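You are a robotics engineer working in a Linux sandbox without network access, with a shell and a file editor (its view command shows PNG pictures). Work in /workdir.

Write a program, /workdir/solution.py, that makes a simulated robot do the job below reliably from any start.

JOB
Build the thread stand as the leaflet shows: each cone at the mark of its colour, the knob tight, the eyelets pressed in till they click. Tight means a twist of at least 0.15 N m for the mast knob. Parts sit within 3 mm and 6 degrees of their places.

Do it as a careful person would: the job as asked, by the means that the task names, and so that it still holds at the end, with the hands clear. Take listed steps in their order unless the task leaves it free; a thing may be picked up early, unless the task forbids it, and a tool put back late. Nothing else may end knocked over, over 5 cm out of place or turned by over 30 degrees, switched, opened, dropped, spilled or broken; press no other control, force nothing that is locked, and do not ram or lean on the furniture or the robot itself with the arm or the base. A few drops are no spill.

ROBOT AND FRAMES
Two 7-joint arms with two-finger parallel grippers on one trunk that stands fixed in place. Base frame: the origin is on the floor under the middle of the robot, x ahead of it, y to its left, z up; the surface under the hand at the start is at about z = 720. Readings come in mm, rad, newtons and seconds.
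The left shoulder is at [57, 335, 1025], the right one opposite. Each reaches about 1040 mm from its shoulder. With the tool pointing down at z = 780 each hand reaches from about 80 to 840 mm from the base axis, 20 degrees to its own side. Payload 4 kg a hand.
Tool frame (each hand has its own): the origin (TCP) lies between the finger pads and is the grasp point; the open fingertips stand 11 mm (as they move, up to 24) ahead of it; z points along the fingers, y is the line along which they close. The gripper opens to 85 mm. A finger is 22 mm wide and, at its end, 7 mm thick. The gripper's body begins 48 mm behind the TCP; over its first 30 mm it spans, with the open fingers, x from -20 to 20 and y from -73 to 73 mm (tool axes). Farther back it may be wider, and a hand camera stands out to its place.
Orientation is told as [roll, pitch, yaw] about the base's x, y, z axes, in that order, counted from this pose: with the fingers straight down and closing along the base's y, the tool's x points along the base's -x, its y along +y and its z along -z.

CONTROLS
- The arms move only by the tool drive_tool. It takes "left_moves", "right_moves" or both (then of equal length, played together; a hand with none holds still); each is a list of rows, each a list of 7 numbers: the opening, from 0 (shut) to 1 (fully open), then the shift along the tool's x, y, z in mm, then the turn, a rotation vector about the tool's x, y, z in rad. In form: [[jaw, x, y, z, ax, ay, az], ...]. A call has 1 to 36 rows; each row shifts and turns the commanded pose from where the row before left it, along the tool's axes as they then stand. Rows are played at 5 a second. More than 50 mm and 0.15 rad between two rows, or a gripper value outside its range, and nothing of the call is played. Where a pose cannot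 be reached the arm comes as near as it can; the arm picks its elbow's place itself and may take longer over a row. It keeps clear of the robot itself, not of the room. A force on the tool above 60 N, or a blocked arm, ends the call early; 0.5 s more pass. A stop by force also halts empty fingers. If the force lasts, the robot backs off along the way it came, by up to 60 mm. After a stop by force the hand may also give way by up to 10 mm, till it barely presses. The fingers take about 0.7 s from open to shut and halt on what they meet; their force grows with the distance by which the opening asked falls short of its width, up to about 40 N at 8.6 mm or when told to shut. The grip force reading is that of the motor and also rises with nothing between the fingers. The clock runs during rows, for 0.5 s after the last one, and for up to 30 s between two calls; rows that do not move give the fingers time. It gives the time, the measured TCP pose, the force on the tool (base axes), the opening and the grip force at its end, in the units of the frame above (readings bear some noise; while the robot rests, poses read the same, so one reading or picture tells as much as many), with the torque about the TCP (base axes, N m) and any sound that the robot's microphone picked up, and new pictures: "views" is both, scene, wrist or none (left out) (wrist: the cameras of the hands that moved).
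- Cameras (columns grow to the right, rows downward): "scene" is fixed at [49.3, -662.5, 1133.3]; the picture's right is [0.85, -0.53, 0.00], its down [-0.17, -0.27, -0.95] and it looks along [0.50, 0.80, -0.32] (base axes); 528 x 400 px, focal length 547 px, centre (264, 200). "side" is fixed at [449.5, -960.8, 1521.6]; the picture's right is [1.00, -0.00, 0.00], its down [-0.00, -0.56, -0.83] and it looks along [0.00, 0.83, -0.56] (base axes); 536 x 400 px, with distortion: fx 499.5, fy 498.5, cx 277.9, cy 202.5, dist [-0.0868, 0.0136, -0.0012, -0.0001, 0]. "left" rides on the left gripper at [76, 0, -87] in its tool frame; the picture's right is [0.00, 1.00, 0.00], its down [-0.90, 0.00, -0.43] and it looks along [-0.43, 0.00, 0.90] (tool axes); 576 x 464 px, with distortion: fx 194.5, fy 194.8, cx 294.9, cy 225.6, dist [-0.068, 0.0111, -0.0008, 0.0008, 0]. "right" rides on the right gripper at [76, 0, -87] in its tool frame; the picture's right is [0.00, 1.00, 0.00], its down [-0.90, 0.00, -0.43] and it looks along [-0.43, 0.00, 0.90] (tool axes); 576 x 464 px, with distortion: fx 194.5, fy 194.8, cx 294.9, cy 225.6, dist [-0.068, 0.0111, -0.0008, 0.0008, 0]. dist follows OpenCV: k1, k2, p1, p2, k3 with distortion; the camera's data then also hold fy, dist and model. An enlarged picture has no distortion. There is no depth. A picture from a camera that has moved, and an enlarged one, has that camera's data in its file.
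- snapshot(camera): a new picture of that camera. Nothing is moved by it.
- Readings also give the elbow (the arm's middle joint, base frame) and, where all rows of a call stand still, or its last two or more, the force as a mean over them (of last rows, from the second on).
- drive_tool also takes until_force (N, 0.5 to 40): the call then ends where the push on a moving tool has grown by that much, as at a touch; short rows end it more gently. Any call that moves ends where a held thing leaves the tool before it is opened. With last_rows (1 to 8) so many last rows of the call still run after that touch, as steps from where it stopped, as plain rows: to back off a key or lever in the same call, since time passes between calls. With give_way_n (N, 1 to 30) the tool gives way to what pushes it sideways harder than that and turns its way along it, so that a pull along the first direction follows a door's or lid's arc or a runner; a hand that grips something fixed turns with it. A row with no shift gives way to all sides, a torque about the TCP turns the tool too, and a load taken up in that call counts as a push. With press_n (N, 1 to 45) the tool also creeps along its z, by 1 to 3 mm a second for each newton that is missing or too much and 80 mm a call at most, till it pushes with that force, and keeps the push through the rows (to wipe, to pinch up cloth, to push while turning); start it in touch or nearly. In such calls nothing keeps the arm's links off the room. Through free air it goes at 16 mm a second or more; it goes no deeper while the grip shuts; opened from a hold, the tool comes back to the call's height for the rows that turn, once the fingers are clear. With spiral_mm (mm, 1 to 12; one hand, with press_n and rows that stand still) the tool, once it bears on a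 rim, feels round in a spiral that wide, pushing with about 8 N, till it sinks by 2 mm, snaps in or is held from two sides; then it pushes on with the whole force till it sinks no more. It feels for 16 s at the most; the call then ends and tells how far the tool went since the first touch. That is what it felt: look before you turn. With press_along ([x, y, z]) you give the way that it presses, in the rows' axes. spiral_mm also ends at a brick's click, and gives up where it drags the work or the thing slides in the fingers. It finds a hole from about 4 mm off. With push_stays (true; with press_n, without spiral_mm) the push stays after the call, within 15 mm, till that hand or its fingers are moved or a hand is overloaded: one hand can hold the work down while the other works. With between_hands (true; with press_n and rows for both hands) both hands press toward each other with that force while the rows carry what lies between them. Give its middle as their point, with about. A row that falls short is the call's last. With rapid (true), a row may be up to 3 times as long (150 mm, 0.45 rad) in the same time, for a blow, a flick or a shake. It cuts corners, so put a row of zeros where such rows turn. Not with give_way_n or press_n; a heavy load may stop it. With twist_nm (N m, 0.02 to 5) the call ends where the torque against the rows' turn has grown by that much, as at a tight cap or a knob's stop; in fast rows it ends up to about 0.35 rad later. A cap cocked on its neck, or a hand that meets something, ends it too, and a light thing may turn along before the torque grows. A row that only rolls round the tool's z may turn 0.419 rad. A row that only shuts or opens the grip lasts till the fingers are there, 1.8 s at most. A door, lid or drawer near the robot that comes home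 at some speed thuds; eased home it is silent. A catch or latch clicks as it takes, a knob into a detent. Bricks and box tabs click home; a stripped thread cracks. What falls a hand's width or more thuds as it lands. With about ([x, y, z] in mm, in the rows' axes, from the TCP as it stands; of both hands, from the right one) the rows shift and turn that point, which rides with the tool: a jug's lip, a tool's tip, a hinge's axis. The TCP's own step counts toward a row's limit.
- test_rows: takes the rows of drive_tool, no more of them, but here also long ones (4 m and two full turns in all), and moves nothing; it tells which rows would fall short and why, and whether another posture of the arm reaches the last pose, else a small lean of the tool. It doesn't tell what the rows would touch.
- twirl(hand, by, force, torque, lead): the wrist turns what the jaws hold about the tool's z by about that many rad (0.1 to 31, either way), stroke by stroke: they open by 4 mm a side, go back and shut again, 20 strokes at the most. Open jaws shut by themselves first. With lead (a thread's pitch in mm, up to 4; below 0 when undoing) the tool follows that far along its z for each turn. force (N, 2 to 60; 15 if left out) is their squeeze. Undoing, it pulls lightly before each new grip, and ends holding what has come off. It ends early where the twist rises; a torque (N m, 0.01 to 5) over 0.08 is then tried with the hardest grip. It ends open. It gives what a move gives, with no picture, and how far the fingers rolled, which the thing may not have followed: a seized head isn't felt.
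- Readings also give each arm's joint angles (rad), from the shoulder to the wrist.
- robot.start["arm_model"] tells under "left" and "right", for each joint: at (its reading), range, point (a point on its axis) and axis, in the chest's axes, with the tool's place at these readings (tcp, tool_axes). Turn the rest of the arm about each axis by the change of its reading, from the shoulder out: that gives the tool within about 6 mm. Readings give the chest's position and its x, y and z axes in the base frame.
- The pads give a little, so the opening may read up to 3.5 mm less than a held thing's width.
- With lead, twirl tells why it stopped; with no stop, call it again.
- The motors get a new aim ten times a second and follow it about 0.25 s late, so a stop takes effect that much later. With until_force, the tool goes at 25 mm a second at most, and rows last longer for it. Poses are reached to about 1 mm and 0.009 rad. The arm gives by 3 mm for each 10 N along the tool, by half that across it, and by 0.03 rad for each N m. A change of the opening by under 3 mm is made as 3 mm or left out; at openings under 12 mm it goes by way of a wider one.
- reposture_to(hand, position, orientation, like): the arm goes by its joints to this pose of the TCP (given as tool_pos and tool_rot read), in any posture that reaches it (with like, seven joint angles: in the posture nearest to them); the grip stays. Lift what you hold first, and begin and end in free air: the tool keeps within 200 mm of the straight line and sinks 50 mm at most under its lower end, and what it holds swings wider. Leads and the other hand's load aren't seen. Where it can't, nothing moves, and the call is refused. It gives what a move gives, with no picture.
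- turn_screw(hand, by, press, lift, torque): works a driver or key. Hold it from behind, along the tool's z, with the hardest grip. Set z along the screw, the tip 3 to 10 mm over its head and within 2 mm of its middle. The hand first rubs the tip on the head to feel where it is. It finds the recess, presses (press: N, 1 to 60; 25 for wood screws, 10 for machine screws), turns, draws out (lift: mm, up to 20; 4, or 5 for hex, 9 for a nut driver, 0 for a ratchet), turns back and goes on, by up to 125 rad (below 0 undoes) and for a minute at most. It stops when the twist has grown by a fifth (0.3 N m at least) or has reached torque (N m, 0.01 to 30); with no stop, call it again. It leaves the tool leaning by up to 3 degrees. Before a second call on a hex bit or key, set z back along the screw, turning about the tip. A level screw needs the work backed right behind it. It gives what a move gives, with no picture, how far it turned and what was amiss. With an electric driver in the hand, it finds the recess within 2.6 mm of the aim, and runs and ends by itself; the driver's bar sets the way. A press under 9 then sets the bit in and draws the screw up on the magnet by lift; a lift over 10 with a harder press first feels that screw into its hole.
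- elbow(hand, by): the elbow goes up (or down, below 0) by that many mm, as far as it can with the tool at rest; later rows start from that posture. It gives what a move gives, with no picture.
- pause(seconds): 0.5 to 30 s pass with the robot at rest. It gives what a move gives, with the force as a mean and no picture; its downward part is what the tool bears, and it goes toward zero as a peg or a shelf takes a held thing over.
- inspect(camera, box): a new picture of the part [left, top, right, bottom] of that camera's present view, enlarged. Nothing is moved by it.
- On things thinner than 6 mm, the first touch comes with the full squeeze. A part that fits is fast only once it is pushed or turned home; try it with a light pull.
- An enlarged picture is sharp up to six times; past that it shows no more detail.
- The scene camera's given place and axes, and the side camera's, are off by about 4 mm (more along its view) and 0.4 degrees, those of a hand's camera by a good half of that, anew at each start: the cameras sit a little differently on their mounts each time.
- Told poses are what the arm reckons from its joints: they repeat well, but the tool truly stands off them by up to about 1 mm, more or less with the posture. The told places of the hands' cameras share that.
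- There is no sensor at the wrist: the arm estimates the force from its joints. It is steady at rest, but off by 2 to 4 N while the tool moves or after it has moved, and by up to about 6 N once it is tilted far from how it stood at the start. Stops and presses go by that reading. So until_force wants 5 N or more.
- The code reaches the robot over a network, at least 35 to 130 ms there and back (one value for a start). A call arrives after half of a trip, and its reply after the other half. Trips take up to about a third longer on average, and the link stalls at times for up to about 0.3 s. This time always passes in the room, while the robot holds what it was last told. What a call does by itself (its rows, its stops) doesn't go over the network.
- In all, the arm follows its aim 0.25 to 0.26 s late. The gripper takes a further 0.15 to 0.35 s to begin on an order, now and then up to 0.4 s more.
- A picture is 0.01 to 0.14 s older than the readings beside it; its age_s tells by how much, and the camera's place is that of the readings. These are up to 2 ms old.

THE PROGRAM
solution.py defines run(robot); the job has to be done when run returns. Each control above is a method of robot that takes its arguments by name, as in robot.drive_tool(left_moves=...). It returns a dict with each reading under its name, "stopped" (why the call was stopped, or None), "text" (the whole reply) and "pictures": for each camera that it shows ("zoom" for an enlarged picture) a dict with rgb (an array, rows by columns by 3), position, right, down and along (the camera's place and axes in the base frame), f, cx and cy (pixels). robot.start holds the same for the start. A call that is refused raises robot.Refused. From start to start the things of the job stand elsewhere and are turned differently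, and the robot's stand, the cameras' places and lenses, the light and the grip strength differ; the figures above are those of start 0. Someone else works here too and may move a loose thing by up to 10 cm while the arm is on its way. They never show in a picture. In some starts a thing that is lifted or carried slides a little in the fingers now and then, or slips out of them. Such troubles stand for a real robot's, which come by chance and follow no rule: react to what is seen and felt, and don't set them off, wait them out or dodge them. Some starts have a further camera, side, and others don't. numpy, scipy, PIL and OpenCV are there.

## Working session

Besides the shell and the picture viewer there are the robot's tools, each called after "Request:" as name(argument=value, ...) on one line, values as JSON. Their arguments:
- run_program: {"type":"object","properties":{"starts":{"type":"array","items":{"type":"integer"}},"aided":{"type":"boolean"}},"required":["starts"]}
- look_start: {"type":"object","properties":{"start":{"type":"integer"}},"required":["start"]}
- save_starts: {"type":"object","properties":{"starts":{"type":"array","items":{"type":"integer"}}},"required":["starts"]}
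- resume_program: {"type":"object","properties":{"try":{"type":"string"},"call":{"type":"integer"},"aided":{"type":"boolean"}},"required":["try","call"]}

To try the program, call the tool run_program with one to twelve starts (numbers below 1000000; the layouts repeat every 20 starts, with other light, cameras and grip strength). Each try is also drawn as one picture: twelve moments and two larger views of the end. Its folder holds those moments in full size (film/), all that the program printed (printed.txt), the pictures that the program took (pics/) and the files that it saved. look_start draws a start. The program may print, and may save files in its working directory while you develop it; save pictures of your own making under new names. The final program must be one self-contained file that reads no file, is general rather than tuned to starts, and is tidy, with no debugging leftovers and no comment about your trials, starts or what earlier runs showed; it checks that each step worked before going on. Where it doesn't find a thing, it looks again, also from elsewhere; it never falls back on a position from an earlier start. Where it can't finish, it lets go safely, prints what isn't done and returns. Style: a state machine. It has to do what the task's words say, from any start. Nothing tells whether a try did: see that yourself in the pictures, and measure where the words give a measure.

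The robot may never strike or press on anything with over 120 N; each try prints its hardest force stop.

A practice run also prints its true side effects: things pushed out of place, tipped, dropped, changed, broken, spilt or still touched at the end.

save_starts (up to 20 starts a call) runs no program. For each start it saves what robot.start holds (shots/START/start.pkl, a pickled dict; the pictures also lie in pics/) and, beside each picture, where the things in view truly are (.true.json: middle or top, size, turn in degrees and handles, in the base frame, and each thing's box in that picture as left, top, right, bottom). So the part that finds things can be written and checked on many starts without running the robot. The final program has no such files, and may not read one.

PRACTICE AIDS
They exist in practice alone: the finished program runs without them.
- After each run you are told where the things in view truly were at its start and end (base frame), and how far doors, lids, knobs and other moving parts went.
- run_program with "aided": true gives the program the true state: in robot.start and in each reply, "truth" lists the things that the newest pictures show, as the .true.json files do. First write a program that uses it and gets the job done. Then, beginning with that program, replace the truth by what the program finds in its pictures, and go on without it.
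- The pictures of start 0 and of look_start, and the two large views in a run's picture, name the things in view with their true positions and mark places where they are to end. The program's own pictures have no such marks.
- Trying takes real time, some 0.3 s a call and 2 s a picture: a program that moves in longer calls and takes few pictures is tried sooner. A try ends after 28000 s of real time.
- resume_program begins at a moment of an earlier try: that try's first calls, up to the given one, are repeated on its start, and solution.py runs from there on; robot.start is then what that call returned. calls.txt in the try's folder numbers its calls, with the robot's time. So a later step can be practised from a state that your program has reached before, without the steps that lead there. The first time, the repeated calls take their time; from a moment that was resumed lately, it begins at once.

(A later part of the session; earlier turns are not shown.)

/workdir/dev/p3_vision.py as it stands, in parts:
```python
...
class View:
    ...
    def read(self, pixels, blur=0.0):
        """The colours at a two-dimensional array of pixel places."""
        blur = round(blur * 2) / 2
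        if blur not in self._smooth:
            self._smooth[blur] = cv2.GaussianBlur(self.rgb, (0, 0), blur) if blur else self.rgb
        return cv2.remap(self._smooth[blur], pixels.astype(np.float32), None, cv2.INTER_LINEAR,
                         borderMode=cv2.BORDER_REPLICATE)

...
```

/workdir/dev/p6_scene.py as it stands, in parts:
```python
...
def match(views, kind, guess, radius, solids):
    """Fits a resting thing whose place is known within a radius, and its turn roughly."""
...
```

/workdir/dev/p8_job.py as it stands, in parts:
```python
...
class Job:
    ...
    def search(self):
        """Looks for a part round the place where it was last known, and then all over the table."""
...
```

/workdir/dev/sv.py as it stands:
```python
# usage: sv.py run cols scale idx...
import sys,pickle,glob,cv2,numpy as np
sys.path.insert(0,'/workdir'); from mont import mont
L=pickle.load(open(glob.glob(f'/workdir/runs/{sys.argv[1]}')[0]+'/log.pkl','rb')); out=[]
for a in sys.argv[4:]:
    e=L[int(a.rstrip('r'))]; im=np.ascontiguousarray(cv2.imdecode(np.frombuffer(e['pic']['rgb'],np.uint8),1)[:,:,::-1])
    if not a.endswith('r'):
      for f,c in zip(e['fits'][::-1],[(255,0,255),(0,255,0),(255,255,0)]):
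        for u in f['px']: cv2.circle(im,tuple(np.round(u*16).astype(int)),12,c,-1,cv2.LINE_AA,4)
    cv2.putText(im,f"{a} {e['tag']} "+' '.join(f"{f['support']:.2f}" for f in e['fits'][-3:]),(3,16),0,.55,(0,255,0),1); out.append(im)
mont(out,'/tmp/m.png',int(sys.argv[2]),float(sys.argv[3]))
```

```bash
cd /workdir/runs; sed -n 1,200p 015_start0/log.txt | awk 'NR>28 && NR<100' | cut -c1-190
```

```text
[52 88s] choose 
[52 88s] approach:pad left [363.32 289.54 742.6 ] yaw 60.0 tilt 180.0 -> [472.21  31.16 756.6 ] yaw 24.9 tilt 180.0
[57 111s]   fit v[15] sup 1.00 n 173 moved [ 0.2  -0.89  0.  ] [0. 0. 0.]
[58 111s]   fit v[16] sup 1.00 n 73 moved [ 0.1  -0.82  0.  ] [0. 0. 0.]
[58 111s]   fit v[16] sup 0.88 n 96 moved [ 0.45 -0.63  0.  ] [0. 0. 0.]
[58 111s] grip:pad 
[62 116s]   settle 2 [ 0.  -0.3  0.3]6
[65 118s]   fit v[17] sup 0.68 n 159 moved [-0.06 -0.61  0.  ] [0. 0. 0.]
[65 118s]   fit v[17] sup 0.76 n 158 moved [ 0.79  1.34 -1.53] [-0.   0.   0.1]
[66 118s]   TRUE rubber pad [363.0, 288.0, 808.0] tilt 0 yaw -97.0 [803.0, 813.0]
[66 121s] carry:pad w 51.5 F [-0.8 -1.   1. ] hold [ 0.96 -0.39 22.58]
[67 121s]   TRUE rubber pad [472.0, 31.0, 823.0] tilt 0 yaw -144.0 [818.0, 828.0]
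[67 126s] line_up:pad 
[69 127s]   fit v[18] sup 0.82 n 154 moved [0.93 0.43 0.07] [-2.1  4.  -0.1]
[70 127s]   fit v[19] sup 0.83 n 185 moved [0.26 0.4  0.  ] [0.  0.  0.2]
[72 129s]   settle 1 [-0.1 -0.5 -0.2]8
[73 129s]   fit v[20] sup 0.83 n 154 moved [0.87 0.42 0.2 ] [-2.1  4.1 -0. ]
[74 129s]   fit v[21] sup 0.84 n 207 moved [-0.21 -0.2   0.  ] [0. 0. 0.]
[74 129s] insert:pad w 50.8 F [-1.7 -0.1  1.3] hold [ 1.4  -0.36 20.82]
[75 129s]   TRUE rubber pad [473.0, 31.0, 809.0] tilt 4 yaw -144.0 [802.0, 815.0]
[80 135s]   settle 3 [0.1 0.4 0.3]3
[81 135s]   TRUE rubber pad [472.0, 31.0, 806.0] tilt 4 yaw -144.0 [800.0, 813.0]
[81 135s]   STOP stopped in row 4 (left hand): the force on the tool changed by as much as was asked; the commanded pose now li F [-0.3, -0.8, 1.7] at [471.4, 30.8, 825.1]
[82 137s] try_again:pad w 50.8 F [-1.2 -2.6  2. ] hold [ 1.4  -0.36 20.82] inseat [-0.78  0.37 70.54] yaw 0.1 tilt 0.3
[83 138s] line_up:pad 
[85 139s]   fit v[22] sup 0.83 n 155 moved [0.83 0.39 0.25] [-2.1  4.2 -0. ]
[86 139s]   fit v[23] sup 0.85 n 205 moved [-0.13  0.21  0.  ] [0. 0. 0.]
[86 139s] insert:pad w 50.8 F [ 0.7 -0.8  0.6] hold [ 1.44 -0.38 20.76]
[92 145s]   settle 3 [ 0.5 -0.2 -0.3]7
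[93 145s]   STOP stopped in row 4 (left hand): the force on the tool changed by as much as was asked; the commanded pose now li F [-0.3, -0.2, 3.1] at [471.5, 30.9, 824.9]
[94 148s] try_again:pad w 50.8 F [-1.3 -2.1  2.7] hold [ 1.44 -0.38 20.76] inseat [-0.66  0.13 70.26] yaw -0.0 tilt 0.4
[95 149s] line_up:pad 
[97 150s]   fit v[24] sup 0.84 n 155 moved [0.88 0.42 0.17] [-2.1  4.2 -0.1]
[98 150s]   fit v[25] sup 0.85 n 205 moved [-0.09  0.25  0.  ] [0. 0. 0.]
[98 150s] insert:pad w 50.8 F [-1.2 -0.8  1.1] hold [ 1.39 -0.37 20.85]
[102 154s]   settle 2 [ 0.   0.1 -0.1]4
[103 154s]   STOP stopped in row 4 (left hand): the force on the tool changed by as much as was asked; the commanded pose now li F [-0.4, -0.8, 1.6] at [471.7, 30.9, 825.1]
[104 156s] try_again:pad w 50.8 F [-1.1 -1.4  1.5] hold [ 1.39 -0.37 20.85] inseat [-0.47 -0.08 70.37] yaw -0.1 tilt 0.3
[105 158s] line_up:pad 
[107 159s]   fit v[26] sup 0.82 n 155 moved [0.81 0.38 0.27] [-2.2  4.3 -0. ]
[108 159s]   fit v[27] sup 0.82 n 208 moved [ 0.34 -0.22  0.  ] [0. 0. 0.]
[108 159s] insert:pad w 50.8 F [ 0.1 -0.1  0.5] hold [ 1.46 -0.37 20.74]
[114 165s]   settle 3 [0.2 0.1 0.1]5
[115 165s]   STOP stopped in row 4 (left hand): the force on the tool changed by as much as was asked; the commanded pose now li F [-0.9, 0.0, 2.1] at [471.5, 30.7, 824.9]
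[116 167s] try_again:pad w 50.8 F [-1.9 -1.   1.9] hold [ 1.46 -0.37 20.74] inseat [-0.5  -0.07 70.33] yaw 0.2 tilt 0.2
[117 168s] TROUBLE Trouble the pad does not go in
[117 168s] recover:pad 
[118 168s]   TRUE rubber pad [473.0, 32.0, 852.0] tilt 5 yaw -144.0 [845.0, 859.0]
[118 169s] carry:pad w 50.8 F [-0.1 -1.1 -0.3] hold [ 1.46 -0.37 20.74]
[119 169s]   TRUE rubber pad [363.0, 291.0, 747.0] tilt 4 yaw -109.0 [740.0, 754.0]
[119 174s] line_up:pad 
[121 175s]   fit v[28] sup 0.87 n 155 moved [0.46 0.77 0.29] [-4.2  2.2 -0. ]
[121 175s] insert:pad w 50.8 F [-0.3  0.5  1.3] hold [ 1.46 -0.39 20.71]
[122 175s]   TRUE rubber pad [363.0, 291.0, 726.0] tilt 4 yaw -109.0 [720.0, 733.0]
[123 178s]   settle 1 [ 0.1  0.2 -0.5]5
[124 178s]   STOP stopped in row 4 (left hand): the force on the tool changed by as much as was asked; the commanded pose now li F [0.9, -1.1, 2.4] at [362.7, 288.9, 743.0]
[125 180s] let_go:pad w 50.8 F [-0.4 -1.   1.7] hold [ 1.46 -0.39 20.71] inseat [ 0.03 -0.84  2.19] yaw -0.1 tilt 0.2
[127 182s] choose:pad local [364.07 289.14 720.  ] yaw 60.0 tilt 0.0
[127 182s] approach:pad left [364.07 289.14 742.6 ] yaw 60.0 tilt 180.0 -> [472.64  31.57 756.6 ] yaw 25.1 tilt 180.0
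[131 187s]   fit v[29] sup 1.00 n 173 moved [0.42 0.94 0.  ] [0. 0. 0.]
[132 187s]   fit v[30] sup 1.00 n 73 moved [ 0.34 -1.07  0.  ] [0. 0. 0.]
[132 187s]   fit v[30] sup 0.89 n 97 moved [ 0.63 -0.81  0.  ] [0. 0. 0.]
[132 187s] grip:pad 
[136 192s]   settle 2 [-0.3 -0.1  0.1]9
[139 195s]   fit v[31] sup 0.53 n 153 moved [ 0.29 -0.61  0.  ] [0. 0. 0.]
[139 195s]   fit v[31] sup 0.70 n 152 moved [ 0.11  0.18 -0.29] [-1.5  0.8  0. ]
[140 197s] carry:pad w 50.5 F [ 0.3 -0.8 -0.3] hold [ 1.06 -0.37 22.94]
[141 202s] line_up:pad 
[143 203s]   fit v[32] sup 0.82 n 144 moved [0.68 0.34 0.47] [-2.6  5.1 -0.1]
[144 203s]   fit v[33] sup 0.82 n 186 moved [-0.18  0.09  0.  ] [0. 0. 0.]
[146 205s]   settle 1 [-0.7  0.5 -0.5]6
```

View /workdir/runs/015_start0/film.png

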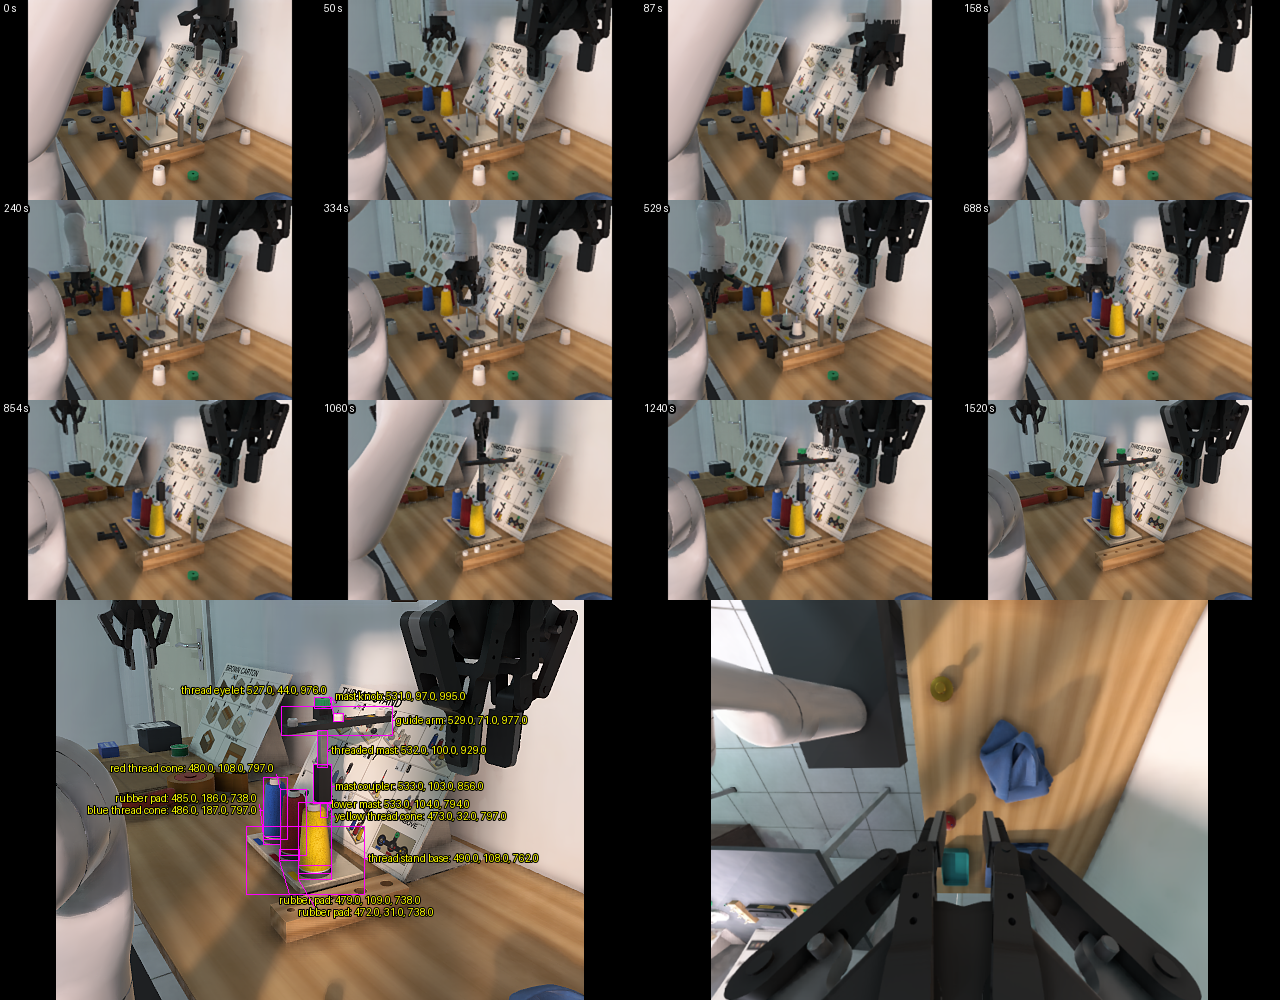

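```bash
cd /workdir/dev; python3 sv.py 015_start0 3 0.75 17r 17 18 31r 31 32; for s in 0 3 10; do echo == $s; grep -A1 -E '^\[[0-9]+ [0-9]+s\] line_up' ../runs/015_start$s/log.txt | grep -v '^--' | paste - - | awk '{$1="";$2="";$4="";$5="";$6="";print}' | cut -c1-110 | uniq -w 22; done
```

```text
== 0
  line_up:pad    v[18] sup 0.82 n 154 moved [0.93 0.43 0.07] [-2.1 4. -0.1]
  line_up:pad    v[22] sup 0.83 n 155 moved [0.83 0.39 0.25] [-2.1 4.2 -0. ]
  line_up:pad    v[24] sup 0.84 n 155 moved [0.88 0.42 0.17] [-2.1 4.2 -0.1]
  line_up:pad    v[26] sup 0.82 n 155 moved [0.81 0.38 0.27] [-2.2 4.3 -0. ]
  line_up:pad    v[28] sup 0.87 n 155 moved [0.46 0.77 0.29] [-4.2 2.2 -0. ]
  line_up:pad    v[32] sup 0.82 n 144 moved [0.68 0.34 0.47] [-2.6 5.1 -0.1]
  line_up:pad    v[36] sup 0.83 n 145 moved [0.58 0.3 0.63] [-2.6 5.2 -0.1]
  line_up:pad    v[42] sup 0.84 n 157 moved [ 1.4 0.64 -1.02] [-0.8 1.7 0. ]
  line_up:pad    v[44] sup 0.85 n 157 moved [ 1.26 0.58 -0.7 ] [-1. 2. 0.]
  line_up:pad    v[46] sup 0.85 n 157 moved [ 1.31 0.6 -0.76] [-0.9 1.9 0. ]
  line_up:pad    v[48] sup 0.86 n 157 moved [ 1.3 0.6 -0.74] [-0.9 2. 0. ]
  line_up:pad    v[50] sup 0.84 n 157 moved [ 0.78 1.28 -0.83] [-1.7 0.9 0. ]
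  line_up:pad    v[54] sup 0.88 n 154 moved [0.91 0.43 0.12] [-1.9 4.2 0.1]
  line_up:pad    v[58] sup 0.91 n 154 moved [0.77 0.4 0.34] [-2. 4.4 0. ]
  line_up:pad    v[60] sup 0.90 n 154 moved [0.78 0.4 0.34] [-2. 4.4 0. ]
  line_up:pad    v[66] sup 0.84 n 152 moved [ 0.27 0.66 -1.27] [-0.6 0.1 -0. ]
  line_up:cone    fit v[72] sup 0.95 n 143 moved [ 0.04 -0.09 -0.05] [-0.2 -0. 0. ]
  line_up:yellow    fit v[90] sup 0.53 n 187 moved [ 0.25 -0.07 -0.19] [ 0.2 -0.5 -0. ]
  line_up:red    fit v[96] sup 0.50 n 180 moved [ 0.13 -0.03 -0.56] [ 0.2 -0.1 -0. ]
  line_up:blue    fit v[102] sup 0.65 n 188 moved [0.57 0.39 1.03] [ 0.6 -0.7 -0. ]
  line_up:lower    fit v[108] sup 0.86 n 116 moved [ 0.12 -0.29 -0.05] [-0.2 -0.1 -0. ]
  line_up:coupler    v[126] sup 0.83 n 195 moved [ 0.41 -0.13 -3.16] [-0.1 -0.1 -0.1]
  line_up:threaded    fit v[132] sup 0.86 n 77 moved [ 0.02 0.29 -0.79] [ 0.2 -0. 0. ]
  line_up:guide    fit v[138] sup 0.78 n 332 moved [ 0.02 0.44 -0.81] [0.5 0.1 0. ]
  line_up:knob    v[146] sup 0.99 n 141 moved [ 0.05 -0.12 -0.07] [-0.6 -0. 0. ]
  line_up:eyelet    v[153] sup 0.97 n 79 moved [ 1.75 0.37 -1.36] [ 0.7 -3.8 -0.2]
== 3
  line_up:pad    v[18] sup 0.95 n 152 moved [ 1.18 0.67 -1.46] [ 0.2 -0.6 -0. ]
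  line_up:pad    v[24] sup 0.92 n 144 moved [ 0.75 0.56 -0.95] [ 0.1 -0.1 -0. ]
  line_up:pad    v[30] sup 0.90 n 151 moved [ 0.91 0.84 -2.38] [ 1.4 -1.4 0. ]
  line_up:cone    fit v[36] sup 0.92 n 146 moved [-0.34 -0.03 0.2 ] [-0.1 0.4 0. ]
  line_up:yellow    fit v[54] sup 0.56 n 183 moved [ 0.23 -0.16 -0.26] [-0.2 -0.2 0. ]
  line_up:red    fit v[60] sup 0.48 n 180 moved [-0.12 -0.06 -0.98] [-0.1 0.2 0. ]
  line_up:blue    fit v[66] sup 0.64 n 183 moved [0.46 0.31 0.83] [ 0.5 -0.6 -0. ]
  line_up:lower    fit v[77] sup 0.88 n 131 moved [-0.4 0.12 -0.13] [ 0. 0.2 -0.1]
  line_up:coupler    v[101] sup 0.79 n 196 moved [-0.15 -0.21 -2.58] [-0.3 0.2 -0. ]
  line_up:threaded    fit v[107] sup 0.89 n 86 moved [ 0.11 -0.2 -1.27] [-0.2 -0.1 -0. ]
  line_up:guide    fit v[115] sup 0.84 n 104 moved [ 0.77 -0.06 -0.6 ] [-0.3 -4.4 -0.1]
== 10
  line_up:pad    v[18] sup 0.81 n 155 moved [0.66 0.37 0.28] [-1.8 3.6 0.1]
  line_up:pad    v[26] sup 0.81 n 149 moved [0.58 0.29 0.48] [-2.1 3.8 0.1]
  line_up:pad    v[30] sup 0.81 n 150 moved [0.54 0.28 0.51] [-2.1 3.9 0.1]
  line_up:pad    v[36] sup 0.84 n 152 moved [ 1.03 0.57 -0.35] [-1.4 2.4 -0. ]
  line_up:cone    fit v[42] sup 0.95 n 136 moved [-0.18 0.04 0.1 ] [-0. 0.2 -0. ]
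  line_up:yellow    fit v[60] sup 0.53 n 186 moved [ 0.14 -0.1 -0.41] [ 0. -0.2 0. ]
  line_up:red    fit v[66] sup 0.48 n 178 moved [ 0.15 -0.02 -0.23] [ 0.3 -0.2 -0. ]
  line_up:blue    fit v[72] sup 0.61 n 193 moved [0.53 0.45 0.77] [ 0.6 -0.6 0. ]
  line_up:lower    fit v[78] sup 0.68 n 118 moved [ 0.79 0.17 -1.09] [ 0.1 -0.4 0. ]
  line_up:coupler    v[86] sup 0.86 n 165 moved [-0.23 0.02 0.03] [0.1 0.2 0.1]
  line_up:threaded    fit v[92] sup 0.95 n 117 moved [0.13 0.03 0.22] [-0. -0. 0.]
  line_up:guide    fit v[98] sup 0.86 n 346 moved [-0.01 0.02 -0.27] [-0.1 -0.1 0.2]
  line_up:knob    v[106] sup 0.77 n 142 moved [ 0.26 0.02 -0.38] [-0. -1.3 0. ]
  line_up:knob    v[110] sup 0.69 n 140 moved [0.61 0.06 0.01] [-0. -2.2 -0. ]
```

View /tmp/m.png

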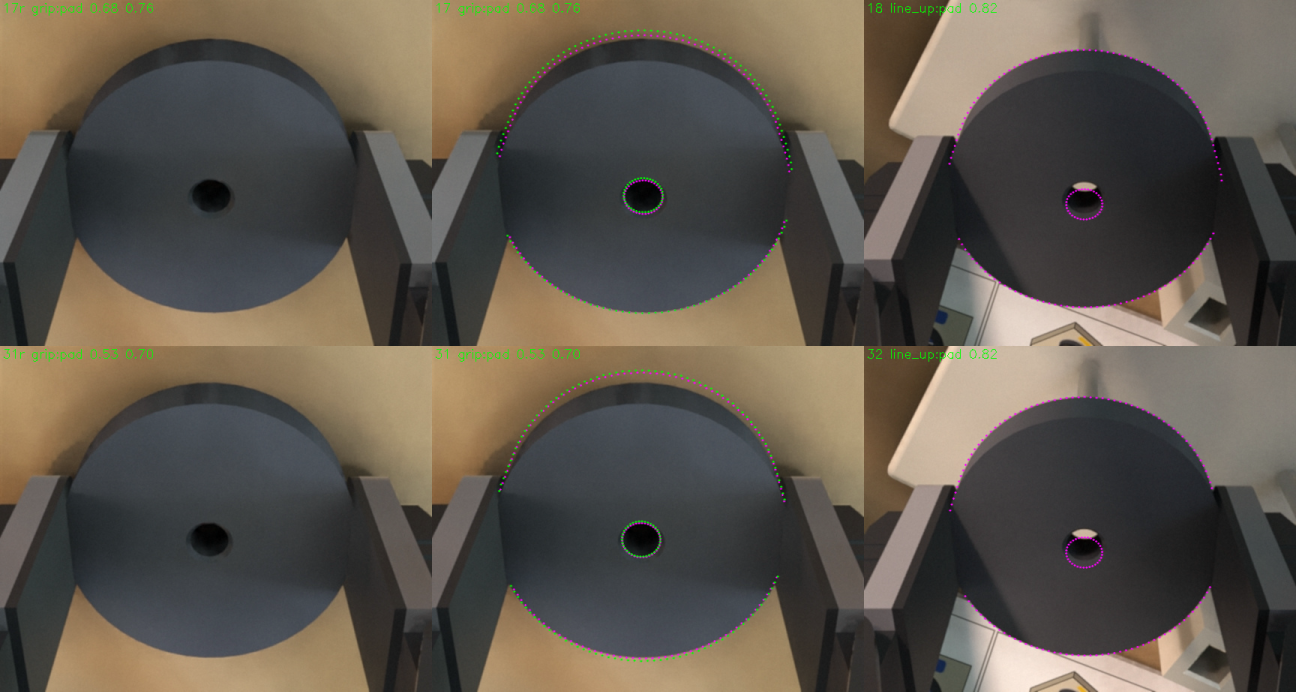

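```bash
cd /workdir/runs; f(){ awk -v a=$2 -v b=$3 '{n=substr($1,2)+0} n>=a&&n<=b' 015_start$1/log.txt | cut -c1-${4:-170}; }; f 0 552 590 | grep -v 'spot base'; echo; echo START3; f 3 340 372; echo ...; f 3 399 425
```

```text
[552 743s]   fit v[111] sup 0.86 n 240 moved [-0.43  0.43  0.  ] [ 0.   0.  -1.4]
[553 743s]   fit v[112] sup 0.66 n 230 moved [0.27 0.05 0.  ] [ 0.  0. -0.]
[553 743s] grip:coupler 
[557 748s]   settle 2 [0.2 0.1 0.1]2
[560 750s]   fit v[113] sup 0.83 n 205 moved [-0.59 -0.13  0.  ] [0.  0.  0.5]
[560 750s]   fit v[113] sup 0.84 n 205 moved [-0.11 -0.1  -0.2 ] [ 0.1  0.2 -0.2]
[561 750s]   TRUE mast coupler [355.0, -23.0, 774.0] tilt 0 yaw 27.0 [742.0, 806.0]
[561 753s] TROUBLE Dropped the part left the fingers
[561 753s] recover:coupler 
[565 762s] search:coupler 
[574 771s]   spot coupler ['0.54@[356. -23. 720.]t0', '0.28@[538.  44. 732.]t90']
[574 771s]   spot coupler ['0.41@[320. 128. 746.]t90', '0.24@[423.  27. 734.]t0', '0.14@[511.  40. 746.]t90', '0.00@[525.  41. 734.]t0']
[574 771s]   spot coupler ['0.23@[452. -75. 752.]t0']

START3
[340 561s]   settle 1 [0.6 0.3 0.2]5
[341 561s]   fit v[79] sup 0.85 n 130 moved [-3.83  0.01 -1.04] [-0.1  2.4 -0. ]
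[342 561s]   fit v[80] sup 0.84 n 156 moved [-0.3   0.23  0.  ] [ 0.   0.  -0.1]
[342 561s] insert:lower mast w 11.8 F [ 0.  -0.4 -0.1] hold [ 10.06  -0.96 113.51]
[343 561s]   TRUE lower mast [544.0, 72.0, 837.0] tilt 6 yaw 90.0 [777.0, 898.0]
[350 570s]   settle 4 [-0.5  0.1 -0.5]11
[351 570s]   TRUE lower mast [544.0, 73.0, 834.0] tilt 6 yaw 90.0 [774.0, 894.0]
[351 570s]   STOP stopped in row 5 (right hand): the force on the tool changed by as much as was asked; the commanded pose now l F [1.9, 1.5, 1.7] at [538.5, 73.4, 885.5]
[352 572s] try_again:lower mast w 11.8 F [1.9 1.4 1.6] hold [ 10.06  -0.96 113.51] inseat [ 0.41  0.18 37.58] yaw -0.2 tilt 0.6
[353 574s] line_up:lower mast 
[355 575s]   fit v[81] sup 0.88 n 127 moved [-0.35  0.04 -0.14] [-0.   0.2 -0.1]
[356 575s]   fit v[82] sup 0.84 n 153 moved [-0.19 -0.29  0.  ] [0. 0. 0.]
[356 575s] insert:lower mast w 11.8 F [ 1.6 -0.1 -1.8] hold [  6.5   -0.96 113.07]
[358 577s]   TRUE lower mast [542.0, 73.0, 839.0] tilt 4 yaw 90.0 [778.0, 899.0]
[364 584s]   settle 4 [-0.2  0.5 -0.1]5
[365 584s]   STOP stopped in row 6 (right hand): the force on the tool changed by as much as was asked; the commanded pose now l F [0.5, -0.1, -0.1] at [538.7, 71.6, 885.
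[366 586s] try_again:lower mast w 11.8 F [0.7 0.  0. ] hold [  6.5   -0.96 113.07] inseat [ 0.31 -0.48 38.49] yaw -0.2 tilt 0.1
[367 586s]   TRUE lower mast [543.0, 68.0, 834.0] tilt 4 yaw 90.0 [773.0, 894.0]
[369 605s]   TRUE lower mast [541.0, 65.0, 858.0] tilt 3 yaw 90.0 [797.0, 918.0]
[369 606s] line_up:lower mast 
[371 607s]   fit v[83] sup 0.89 n 127 moved [-1.99  0.38  1.81] [ 0.2  1.2 -0.1]
[372 607s]   fit v[84] sup 0.88 n 150 moved [0.25 0.13 0.  ] [0. 0. 0.]
...
[399 634s] TROUBLE Trouble the lower mast does not go in
[399 634s] recover:lower mast 
[400 634s]   TRUE lower mast [542.0, 73.0, 890.0] tilt 4 yaw 91.0 [830.0, 951.0]
[400 635s] carry:lower mast w 11.8 F [-0.6  0.8 -2.9] hold [  8.56  -0.97 110.95]
[401 635s]   TRUE lower mast [331.0, 78.0, 804.0] tilt 4 yaw 90.0 [744.0, 864.0]
[401 641s] line_up:lower mast 
[403 642s]   fit v[89] sup 0.79 n 126 moved [-2.51  0.09  0.59] [-0.   1.5 -0.1]
[403 642s]   fit v[89] sup 0.79 n 126 moved [-2.52  0.09  0.56] [-0.   1.5 -0.1]
[403 642s] insert:lower mast w 11.8 F [0.6 0.2 0.4] hold [  8.6   -0.92 112.01]
[404 642s]   TRUE lower mast [332.0, 77.0, 784.0] tilt 4 yaw 90.0 [723.0, 844.0]
[405 645s]   settle 1 [-0.1 -1.1  0. ]5
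[406 645s]   TRUE lower mast [333.0, 77.0, 780.0] tilt 4 yaw 90.0 [720.0, 840.0]
[407 648s] let_go:lower mast w 11.8 F [-0.6 -0.2  3.4] hold [  8.6   -0.92 112.01] inseat [ 0.41  1.51 -0.81] yaw -0.1 tilt 0.2
[409 649s]   TRUE lower mast [337.0, 77.0, 780.0] tilt 0 yaw 90.0 [720.0, 840.0]
[409 650s] choose:lower mast local [328.87  77.29 720.  ] yaw -0.0 tilt 0.0
[409 650s] approach:lower mast right [328.87  77.29 832.  ] yaw -0.0 tilt 180.0 -> [538.87  72.75 846.  ] yaw 0.5 tilt 180.0
[413 654s]   fit v[90] sup 0.47 n 215 moved [-3.79  0.13  0.  ] [ 0.   0.  -1.2]
[413 654s]   fit v[90] sup 0.84 n 212 moved [ 0.2  -0.06  0.  ] [0.  0.  1.5]
[414 654s]   fit v[91] sup 0.77 n 219 moved [-1.37 -0.97  0.  ] [ 0.   0.  -0.1]
[414 654s] choose:lower mast local [335.07  77.23 720.  ] yaw 1.5 tilt 0.0
[414 654s] approach:lower mast right [335.07  77.23 832.  ] yaw 1.5 tilt 180.0 -> [538.87  72.75 846.  ] yaw 0.5 tilt 180.0
[418 656s]   fit v[92] sup 0.83 n 213 moved [0.51 0.26 0.  ] [ 0.   0.  -0.3]
[419 656s]   fit v[93] sup 0.77 n 219 moved [-1.29 -0.71  0.  ] [ 0.   0.  -0.1]
[419 656s] grip:lower mast 
[423 663s]   settle 2 [-0.4  0.1 -0.3]6
```

```bash
cd /workdir/runs; f(){ awk -v a=$2 -v b=$3 '{n=substr($1,2)+0} n>=a&&n<=b' 015_start$1/log.txt | cut -c1-${4:-170}; }; f 3 322 339; cd ../dev;  python3 sv.py 015_start3 3 0.75 76r 76 77 79 92 93
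```

```text
[324 536s]   fit v[74] sup 0.74 n 176 moved [-0.02 -0.1   0.  ] [ 0.   0.  -2.5]
[325 536s]   fit v[75] sup 0.91 n 43 moved [ 1.08 -0.3   0.  ] [0. 0. 0.]
[325 536s]   fit v[75] sup 0.82 n 50 moved [ 0.37 -0.05  0.  ] [0.  0.  0.1]
[325 536s] grip:lower mast 
[329 543s]   settle 2 [0.4 0.3 0.1]6
[332 545s]   fit v[76] sup 0.77 n 65 moved [-0.51  0.45  0.  ] [0.  0.  0.2]
[332 545s]   fit v[76] sup 0.99 n 70 moved [-6.24  0.34  1.3 ] [ 0.2  3.7 -0. ]
[333 545s]   TRUE lower mast [469.0, -105.0, 871.0] tilt 0 yaw -96.0 [811.0, 931.0]
[333 548s] carry:lower mast w 11.8 F [-0.2  1.1 -2.3] hold [ -0.18  -0.67 112.08]
[334 548s]   TRUE lower mast [538.0, 67.0, 933.0] tilt 1 yaw 83.0 [873.0, 993.0]
[335 555s]   TRUE lower mast [541.0, 74.0, 857.0] tilt 0 yaw 91.0 [797.0, 917.0]
[335 557s] line_up:lower mast 
[337 558s]   fit v[77] sup 0.88 n 131 moved [-0.4   0.12 -0.13] [ 0.   0.2 -0.1]
[338 558s]   fit v[78] sup 0.88 n 159 moved [-1.26 -0.33  0.  ] [0.  0.  0.1]
[339 558s]   TRUE lower mast [543.0, 72.0, 860.0] tilt 4 yaw 91.0 [800.0, 920.0]
```

View /tmp/m.png

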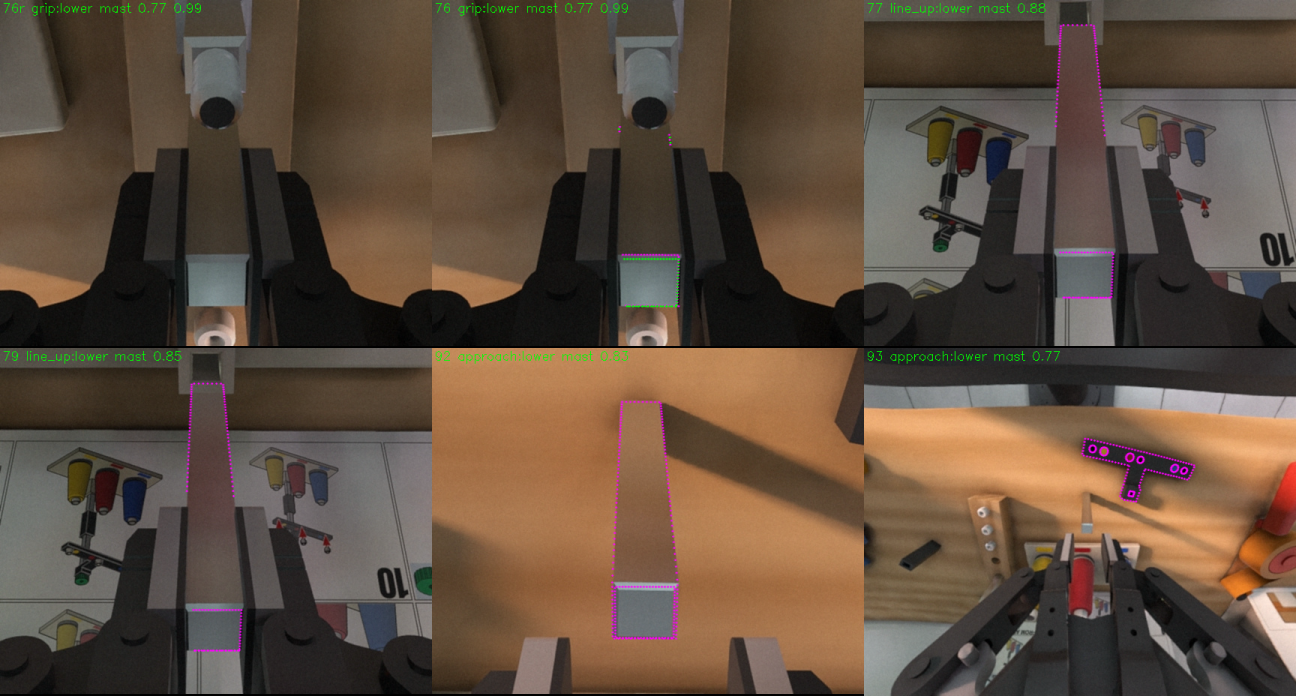

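```bash
cd /workdir/runs; python3 - <<'E'
import re
exp={'pad':823.3,'cone holder':839,'yellow cone':873,'red cone':873,'blue cone':873,'lower mast':859,'coupler':921,'threaded mast':973.3,'guide arm':1021.3,'knob':1018.7,'eyelet':1002}
for s in (0,3,10):
    L=open(f'015_start{s}/log.txt').read().split('\n'); out=[]
    for i,l in enumerate(L):
        m=re.match(r'\[(\d+) \d+s\] carry:(.*?) w ',l)
        if m:
            j=i+1; last=None
            while j<len(L) and 'line_up' not in L[j] and 'TROUBLE' not in L[j]:
                if 'TRUE' in L[j]: last=L[j]
                j+=1
            if last:
                z=float(re.search(r', ([\d.]+)\] tilt',last)[1]); t=re.search(r'tilt (\d+)',last)[1]
                out.append(f"{m[2][:5]}:{z-exp[m[2]]:.0f}/t{t}")
    print(s,' '.join(out))
E
f(){ awk -v a=$2 -v b=$3 '{n=substr($1,2)+0} n>=a&&n<=b' 015_start$1/log.txt | cut -c1-${4:-170}; }; echo S3; f 3 526 560 | grep -v 'spot base'; echo S10; f 10 484 515 | grep -v 'spot base'; echo S15; f 15 20 34
```

```text
0 pad:-0/t0 pad:-76/t4 pad:-1/t0 pad:2/t0 cone :0/t0 cone :-1/t0 cone :1/t0 yello:0/t0 red c:-1/t0 blue :-1/t0 lower:0/t0 coupl:-3/t0 threa:1/t0 guide:1/t0 knob:-1/t1 eyele:-4/t4
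3 pad:1/t0 pad:-1/t0 pad:-1/t0 cone :1/t0 cone :2/t1 cone :-2/t0 yello:-1/t0 red c:-1/t0 blue :0/t0 lower:-2/t0 lower:-55/t4 lower:0/t1 coupl:-3/t0 threa:-1/t0 guide:-2/t4
10 pad:-0/t0 pad:-1/t0 pad:-1/t0 cone :0/t1 cone :0/t0 cone :-1/t0 yello:-2/t0 red c:-1/t0 blue :-1/t0 lower:0/t0 coupl:1/t0 threa:1/t0 guide:3/t1 knob:-2/t0 knob:0/t37
S3
[526 808s]   fit v[114] sup 0.63 n 99 moved [ 0.11 -0.34  0.  ] [ 0.   0.  -0.1]
[526 808s]   fit v[114] sup 0.64 n 100 moved [-0.04 -0.01  0.06] [0.  0.4 0. ]
[527 808s]   TRUE guide arm [300.0, 158.0, 814.0] tilt 0 yaw -100.0 [804.0, 824.0]
[527 811s] carry:guide arm w 24.1 F [ 1.7 -0.8 -0.7] hold [ 0.05  0.06 26.25]
[528 811s]   TRUE guide arm [512.0, 114.0, 1019.0] tilt 4 yaw -93.0 [1005.0, 1032.0]
[528 816s] line_up:guide arm 
[530 818s]   fit v[115] sup 0.84 n 104 moved [ 0.77 -0.06 -0.6 ] [-0.3 -4.4 -0.1]
[531 818s]   fit v[116] sup 0.97 n 145 moved [ 1.47 -0.3   0.09] [-0.1  0.3 -1.3]
[532 818s]   TRUE guide arm [514.0, 75.0, 1022.0] tilt 1 yaw -94.0 [1012.0, 1033.0]
[533 820s]   settle 1 [ 0.3  0.1 -0.2]6
[534 820s]   fit v[117] sup 0.74 n 106 moved [ 0.8  -0.11 -0.6 ] [-0.3 -4.2 -0.1]
[535 820s]   fit v[118] sup 0.98 n 122 moved [0.32 0.3  0.  ] [ 0.3 -0.1 -0. ]
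[535 820s] insert:guide arm w 24.1 F [ 0.9 -0.8 -0.6] hold [ 0.94  0.09 26.83]
[536 820s]   TRUE guide arm [514.0, 74.0, 1013.0] tilt 1 yaw -94.0 [1002.0, 1023.0]
[543 829s]   settle 4 [-0.1 -0.4  0.3]3
[544 829s]   TRUE guide arm [514.0, 75.0, 978.0] tilt 1 yaw -94.0 [967.0, 989.0]
[545 833s] fasten:guide arm w 24.1 F [ 2.  -0.8  4.4] hold [ 0.94  0.09 26.83] inseat [ 0.31  0.14 -0.94] yaw 0.1 tilt 0.2
[545 833s] let_go:guide arm w 24.1 F [ 2.  -0.8  4.4] hold [ 0.94  0.09 26.83] inseat [ 0.31  0.14 -0.94] yaw 0.1 tilt 0.2
[546 833s]   TRUE threaded mast [536.0, 73.0, 929.0] tilt 3 yaw 0.0 [858.0, 1000.0]
[546 833s]   TRUE guide arm [507.0, 73.0, 976.0] tilt 4 yaw -90.0 [963.0, 989.0]
[547 836s] check:guide arm 
[549 837s]   fit v[119] sup 0.38 n 219 moved [-0.74  1.46  0.77] [1.7 1.4 2.3]
[549 837s]   fit v[119] sup 0.23 n 242 moved [-0.86  0.74  0.52] [-0.   0.   1.1]
[549 837s] TROUBLE Trouble the guide arm is not at its place
[549 837s] recover:guide arm 
[553 851s] search:guide arm 
S10
[485 760s]   settle 3 [ 0.4  0.  -0.1]2
[486 760s]   TRUE mast knob [688.0, 70.0, 1001.0] tilt 2 yaw -36.0 [993.0, 1009.0]
[487 763s] try_again:knob w 26.4 F [ 0.5 -1.   4.9] hold [-3.77  0.22 28.48] inseat [-0.41 -0.04  8.53] yaw 0.1 tilt 0.6
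[488 763s]   TRUE lower mast [681.0, 70.0, 803.0] tilt 0 yaw -90.0 [743.0, 863.0]
[488 763s]   TRUE mast coupler [682.0, 70.0, 865.0] tilt 1 yaw 90.0 [833.0, 897.0]
[488 763s]   TRUE threaded mast [685.0, 70.0, 938.0] tilt 2 yaw -90.0 [867.0, 1009.0]
[488 763s]   TRUE guide arm [714.0, 71.0, 985.0] tilt 4 yaw 90.0 [972.0, 998.0]
[488 763s]   TRUE mast knob [688.0, 70.0, 1010.0] tilt 3 yaw -36.0 [1002.0, 1019.0]
[488 764s] line_up:knob 
[490 765s]   fit v[110] sup 0.69 n 140 moved [0.61 0.06 0.01] [-0.  -2.2 -0. ]
[491 765s]   fit v[111] sup 0.86 n 329 moved [-0.63  0.32  6.42] [-0.2 -2.3  0. ]
[492 765s]   TRUE lower mast [681.0, 70.0, 813.0] tilt 0 yaw -90.0 [753.0, 874.0]
[492 765s]   TRUE mast coupler [680.0, 70.0, 876.0] tilt 1 yaw 90.0 [844.0, 908.0]
[492 765s]   TRUE threaded mast [682.0, 70.0, 949.0] tilt 2 yaw -90.0 [878.0, 1020.0]
[492 765s]   TRUE guide arm [711.0, 71.0, 997.0] tilt 3 yaw 90.0 [984.0, 1010.0]
[492 765s]   TRUE mast knob [685.0, 71.0, 1022.0] tilt 2 yaw -36.0 [1014.0, 1030.0]
[493 768s]   settle 1 [-0.1 -0.3 -0.1]7
[494 768s]   fit v[112] sup 0.73 n 140 moved [ 0.6   0.06 -0.07] [ 0.  -2.2  0. ]
[495 768s]   fit v[113] sup 0.36 n 322 moved [-1.13  0.91  1.57] [-0.2 -0.8  0. ]
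[495 768s]   fit v[113] sup 0.36 n 322 moved [0.55 0.91 1.76] [-0.1 -0.3  0. ]
[496 768s] TROUBLE Trouble the guide arm is not where it was
[496 768s] recover:knob 
[497 769s] carry:knob w 26.4 F [ 0.9 -0.2 -1.8] hold [-3.38  0.17 28.41]
[498 769s]   TRUE thread stand base [597.0, 72.0, 783.0] tilt 29 yaw -83.0 [718.0, 848.0]
[498 769s]   TRUE rubber pad [590.0, 149.0, 757.0] tilt 29 yaw -91.0 [739.0, 776.0]
[498 769s]   TRUE cone holder [587.0, 70.0, 778.0] tilt 29 yaw -32.0 [749.0, 807.0]
[498 769s]   TRUE blue thread cone [559.0, 146.0, 809.0] tilt 32 yaw -107.0 [743.0, 874.0]
[498 769s]   TRUE rubber pad [607.0, -6.0, 757.0] tilt 29 yaw -67.0 [737.0, 778.0]
[498 769s]   TRUE cone holder [577.0, 148.0, 779.0] tilt 29 yaw 168.0 [751.0, 806.0]
[498 769s]   TRUE red thread cone [569.0, 67.0, 808.0] tilt 30 yaw -107.0 [743.0, 873.0]
[498 769s]   TRUE rubber pad [599.0, 72.0, 757.0] tilt 29 yaw 112.0 [737.0, 778.0]
[498 769s]   TRUE cone holder [596.0, -7.0, 778.0] tilt 29 yaw -80.0 [752.0, 805.0]
[498 769s]   TRUE yellow thread cone [576.0, -9.0, 808.0] tilt 33 yaw 156.0 [744.0, 873.0]
[498 769s]   TRUE lower mast [609.0, 70.0, 847.0] tilt 31 yaw -81.0 [793.0, 902.0]
[498 769s]   TRUE mast coupler [577.0, 61.0, 900.0] tilt 34 yaw 100.0 [866.0, 934.0]
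[498 769s]   TRUE threaded mast [536.0, 44.0, 961.0] tilt 37 yaw -78.0 [900.0, 1021.0]
[498 769s]   TRUE guide arm [530.0, 35.0, 1015.0] tilt 36 yaw 102.0 [972.0, 1059.0]
[498 769s]   TRUE mast knob [495.0, 27.0, 1019.0] tilt 37 yaw -55.0 [1003.0, 1034.0]
[498 769s]   STOP stopped in row 12 (right hand): the held thing left the tool; the commanded pose is now the measured one F [4.5, 3.5, 1.0] at [484.1, 34.1, 1048.8]
[498 772s] TROUBLE Dropped the part left the fingers
[498 772s] recover:knob 
[499 772s]   TRUE thread stand base [624.0, 75.0, 762.0] tilt 0 yaw -83.0 [720.0, 804.0]
[499 772s]   TRUE rubber pad [604.0, 151.0, 738.0] tilt 0 yaw -92.0 [734.0, 743.0]
[499 772s]   TRUE cone holder [613.0, 73.0, 763.0] tilt 0 yaw -22.0 [743.0, 783.0]
[499 772s]   TRUE blue thread cone [605.0, 151.0, 797.0] tilt 0 yaw -111.0 [743.0, 851.0]
[499 772s]   TRUE rubber pad [621.0, -4.0, 738.0] tilt 0 yaw -65.0 [734.0, 743.0]
[499 772s]   TRUE cone holder [603.0, 151.0, 763.0] tilt 0 yaw 158.0 [743.0, 783.0]
[499 772s]   TRUE red thread cone [612.0, 73.0, 797.0] tilt 0 yaw -112.0 [743.0, 851.0]
[499 772s]   TRUE rubber pad [613.0, 73.0, 738.0] tilt 0 yaw 114.0 [734.0, 743.0]
[499 772s]   TRUE cone holder [622.0, -4.0, 763.0] tilt 0 yaw -88.0 [743.0, 783.0]
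[499 772s]   TRUE yellow thread cone [623.0, -4.0, 797.0] tilt 0 yaw 152.0 [743.0, 851.0]
[499 772s]   TRUE lower mast [666.0, 79.0, 794.0] tilt 1 yaw -83.0 [734.0, 854.0]
[499 772s]   TRUE mast coupler [665.0, 79.0, 856.0] tilt 2 yaw 97.0 [824.0, 889.0]
[499 772s]   TRUE threaded mast [662.0, 77.0, 929.0] tilt 2 yaw -83.0 [858.0, 1000.0]
[499 772s]   TRUE guide arm [687.0, 79.0, 980.0] tilt 1 yaw 97.0 [970.0, 990.0]
[499 772s]   TRUE mast knob [660.0, 76.0, 1001.0] tilt 2 yaw -37.0 [993.0, 1010.0]
[500 774s]   TRUE threaded mast [670.0, 79.0, 929.0] tilt 3 yaw -83.0 [858.0, 1000.0]
[500 774s]   TRUE guide arm [699.0, 82.0, 978.0] tilt 4 yaw 97.0 [964.0, 991.0]
[500 774s]   TRUE mast knob [674.0, 79.0, 1001.0] tilt 3 yaw -37.0 [993.0, 1010.0]
[503 788s] search:knob 
[512 798s]   spot knob []
[512 798s]   spot knob []
[512 798s]   spot knob []
S15
[21 40s]   fit v[4] sup 0.83 n 355 moved [-1.31  1.11  0.  ] [ 0.   0.  -0.1]
[21 40s]   fit v[1, 2, 3, 4] sup 0.86 n 1090 moved [0.42 1.81 0.  ] [ 0.   0.  -0.1]
[30 52s] calibrate 
[32 62s] TROUBLE Trouble the right hand did not get to its place
[32 62s] recover 
```

```bash
cd /workdir/runs; f(){ awk -v a=$2 -v b=$3 '{n=substr($1,2)+0} n>=a&&n<=b' 015_start$1/log.txt | cut -c1-${4:-170}; }; f 10 452 483 140| grep -v TRUE | grep -E 'fit|check|insert|line_up'; echo; grep -E 'run_down|tighten' 015_start0/log.txt | cut -c1-140; grep -n -E 'press:|let_go:eye|TROUBLE|let_go:knob' 015_start0/log.txt | cut -c1-150
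```

```text
[454 713s] check:guide arm 
[456 714s]   fit v[102] sup 0.34 n 352 moved [ 1.47 -0.11 -3.12] [0.1 2.3 0.2]
[456 714s]   fit v[102] sup 0.90 n 354 moved [-0.36 -0.09 -2.8 ] [0.1 2.6 0.2]
[462 732s]   fit v[103] sup 0.80 n 176 moved [-0.46 -1.    0.  ] [0. 0. 0.]
[470 740s]   fit v[105] sup 0.63 n 142 moved [ 0.01 -0.66  0.  ] [0. 0. 0.]
[470 740s]   fit v[105] sup 0.78 n 142 moved [-1.42  0.42 -2.07] [1.2 4.  0. ]
[472 750s] line_up:knob 
[474 751s]   fit v[106] sup 0.77 n 142 moved [ 0.26  0.02 -0.38] [-0.  -1.3  0. ]
[475 751s]   fit v[107] sup 0.82 n 315 moved [-0.25 -0.53  0.08] [ 0.2  0.2 -0.1]
[478 754s]   fit v[108] sup 0.85 n 142 moved [ 0.21  0.01 -0.24] [-0.  -1.1  0. ]
[479 754s]   fit v[109] sup 0.91 n 319 moved [ 0.35 -0.01 -0.25] [-0.  -0.4  0. ]
[479 754s] insert:knob w 26.4 F [-0.2 -0.7 -0.1] hold [-3.77  0.22 28.48]

[717 985s] run_down:knob angle -0.00 in 5.15..-0.35 h 5.70 T [ 0.07 -0.01  0.08] F [-0.2  0.3  2.5] j7 -2.503
[718 986s] run_down:knob angle -0.35 in 5.15..-0.35 h 5.64 T [ 0.03 -0.08  0.09] F [ 0.5  0.6 -0.8] j7 -2.836
[722 1000s] run_down:knob angle -0.35 in 5.15..-0.35 h 4.77 T [ 0.08 -0.09 -0.12] F [0.2 1.4 1.8] j7 -2.532
[726 1014s] run_down:knob angle -0.35 in 5.15..-0.35 h 3.89 T [-0.19 -0.17  0.08] F [0.6 1.6 2.4] j7 -2.485
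[730 1030s] run_down:knob angle -0.35 in 5.15..-0.35 h 3.02 T [ 0.   -0.34  0.07] F [-0.2  0.4  2.1] j7 -2.48
[734 1039s] tighten:knob angle 4.74 in 5.15..-0.35 h 2.95 T [ 0.3  -0.04 -0.18] F [ 0.8 -0.5 -0.4] j7 2.168
[764 1067s] run_down:knob angle 3.84 in 5.15..-0.35 h 2.81 T [0.   0.05 0.04] F [ 0.8  0.1 -0.4] j7 1.307
[765 1071s] run_down:knob angle -0.35 in 5.15..-0.35 h 2.14 T [-0.05 -0.31 -0.07] F [-1.3  1.  -0.4] j7 -2.491
[769 1088s] tighten:knob angle 0.70 in 5.15..-0.35 h 1.43 T [-0.06 -0.02  0.  ] F [1.1 0.6 0.5] j7 -1.566
[799 1115s] run_down:knob angle -0.20 in 5.15..-0.35 h 1.29 T [-0.04 -0.14 -0.03] F [-0.7  0.  -1. ] j7 -2.423
[800 1116s] run_down:knob angle -0.35 in 5.15..-0.35 h 1.27 T [-0.26 -0.4  -0.1 ] F [-1.5  1.3 -0.5] j7 -2.566
[805 1138s] run_down:knob angle -0.35 in 5.15..-0.35 h 0.39 T [-0.2   0.26 -0.11] F [ 0.8  1.6 -1.4] j7 -2.684
[810 1160s] run_down:knob angle -0.35 in 5.15..-0.35 h -0.48 T [-0.14  0.13  0.08] F [-0.7  2.8 -1.5] j7 -2.712
[814 1171s] tighten:knob angle 4.26 in 5.15..-0.35 h -0.62 T [0.19 0.04 0.3 ] F [ 0.7  0.9 -0.3] j7 1.655
74:[117 168s] TROUBLE Trouble the pad does not go in
158:[240 303s] TROUBLE Trouble the pad does not go in
399:[561 753s] TROUBLE Dropped the part left the fingers
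558:[820 1177s] let_go:knob w 26.8 F [1.  2.6 2.4] hold [-0.17  0.22 26.52] inseat [ 1.11 -1.13  0.82] yaw -125.3 tilt 0.3
577:[850 1219s] press:eyelet 
586:[864 1234s] let_go:eyelet w 16.0 F [ 0.5 -1.3  4.6] hold [-0.17 -0.5  35.96] inseat [-0.99 -0.61 -0.76] yaw -0.8 tilt 0.5
609:[894 1274s] press:eyelet 
619:[906 1286s] let_go:eyelet w 16.0 F [-1.  -1.1  2.9] hold [-0.95  0.09 36.2 ] inseat [ 0.01  0.76 -3.67] yaw -0.3 tilt 0.8
637:[935 1319s] press:eyelet 
661:[972 1358s] TROUBLE Trouble the eyelet does not go home
675:[998 1399s] press:eyelet 
706:[1039 1444s] TROUBLE Trouble the eyelet does not go home
720:[1065 1485s] press:eyelet 
727:[1077 1498s] let_go:eyelet w 15.5 F [-1.2 -0.5  1.5] hold [ 1.93 -0.04 36.41] inseat [-1.41 -0.58 -1.78] yaw 1.6 tilt 0.2
```

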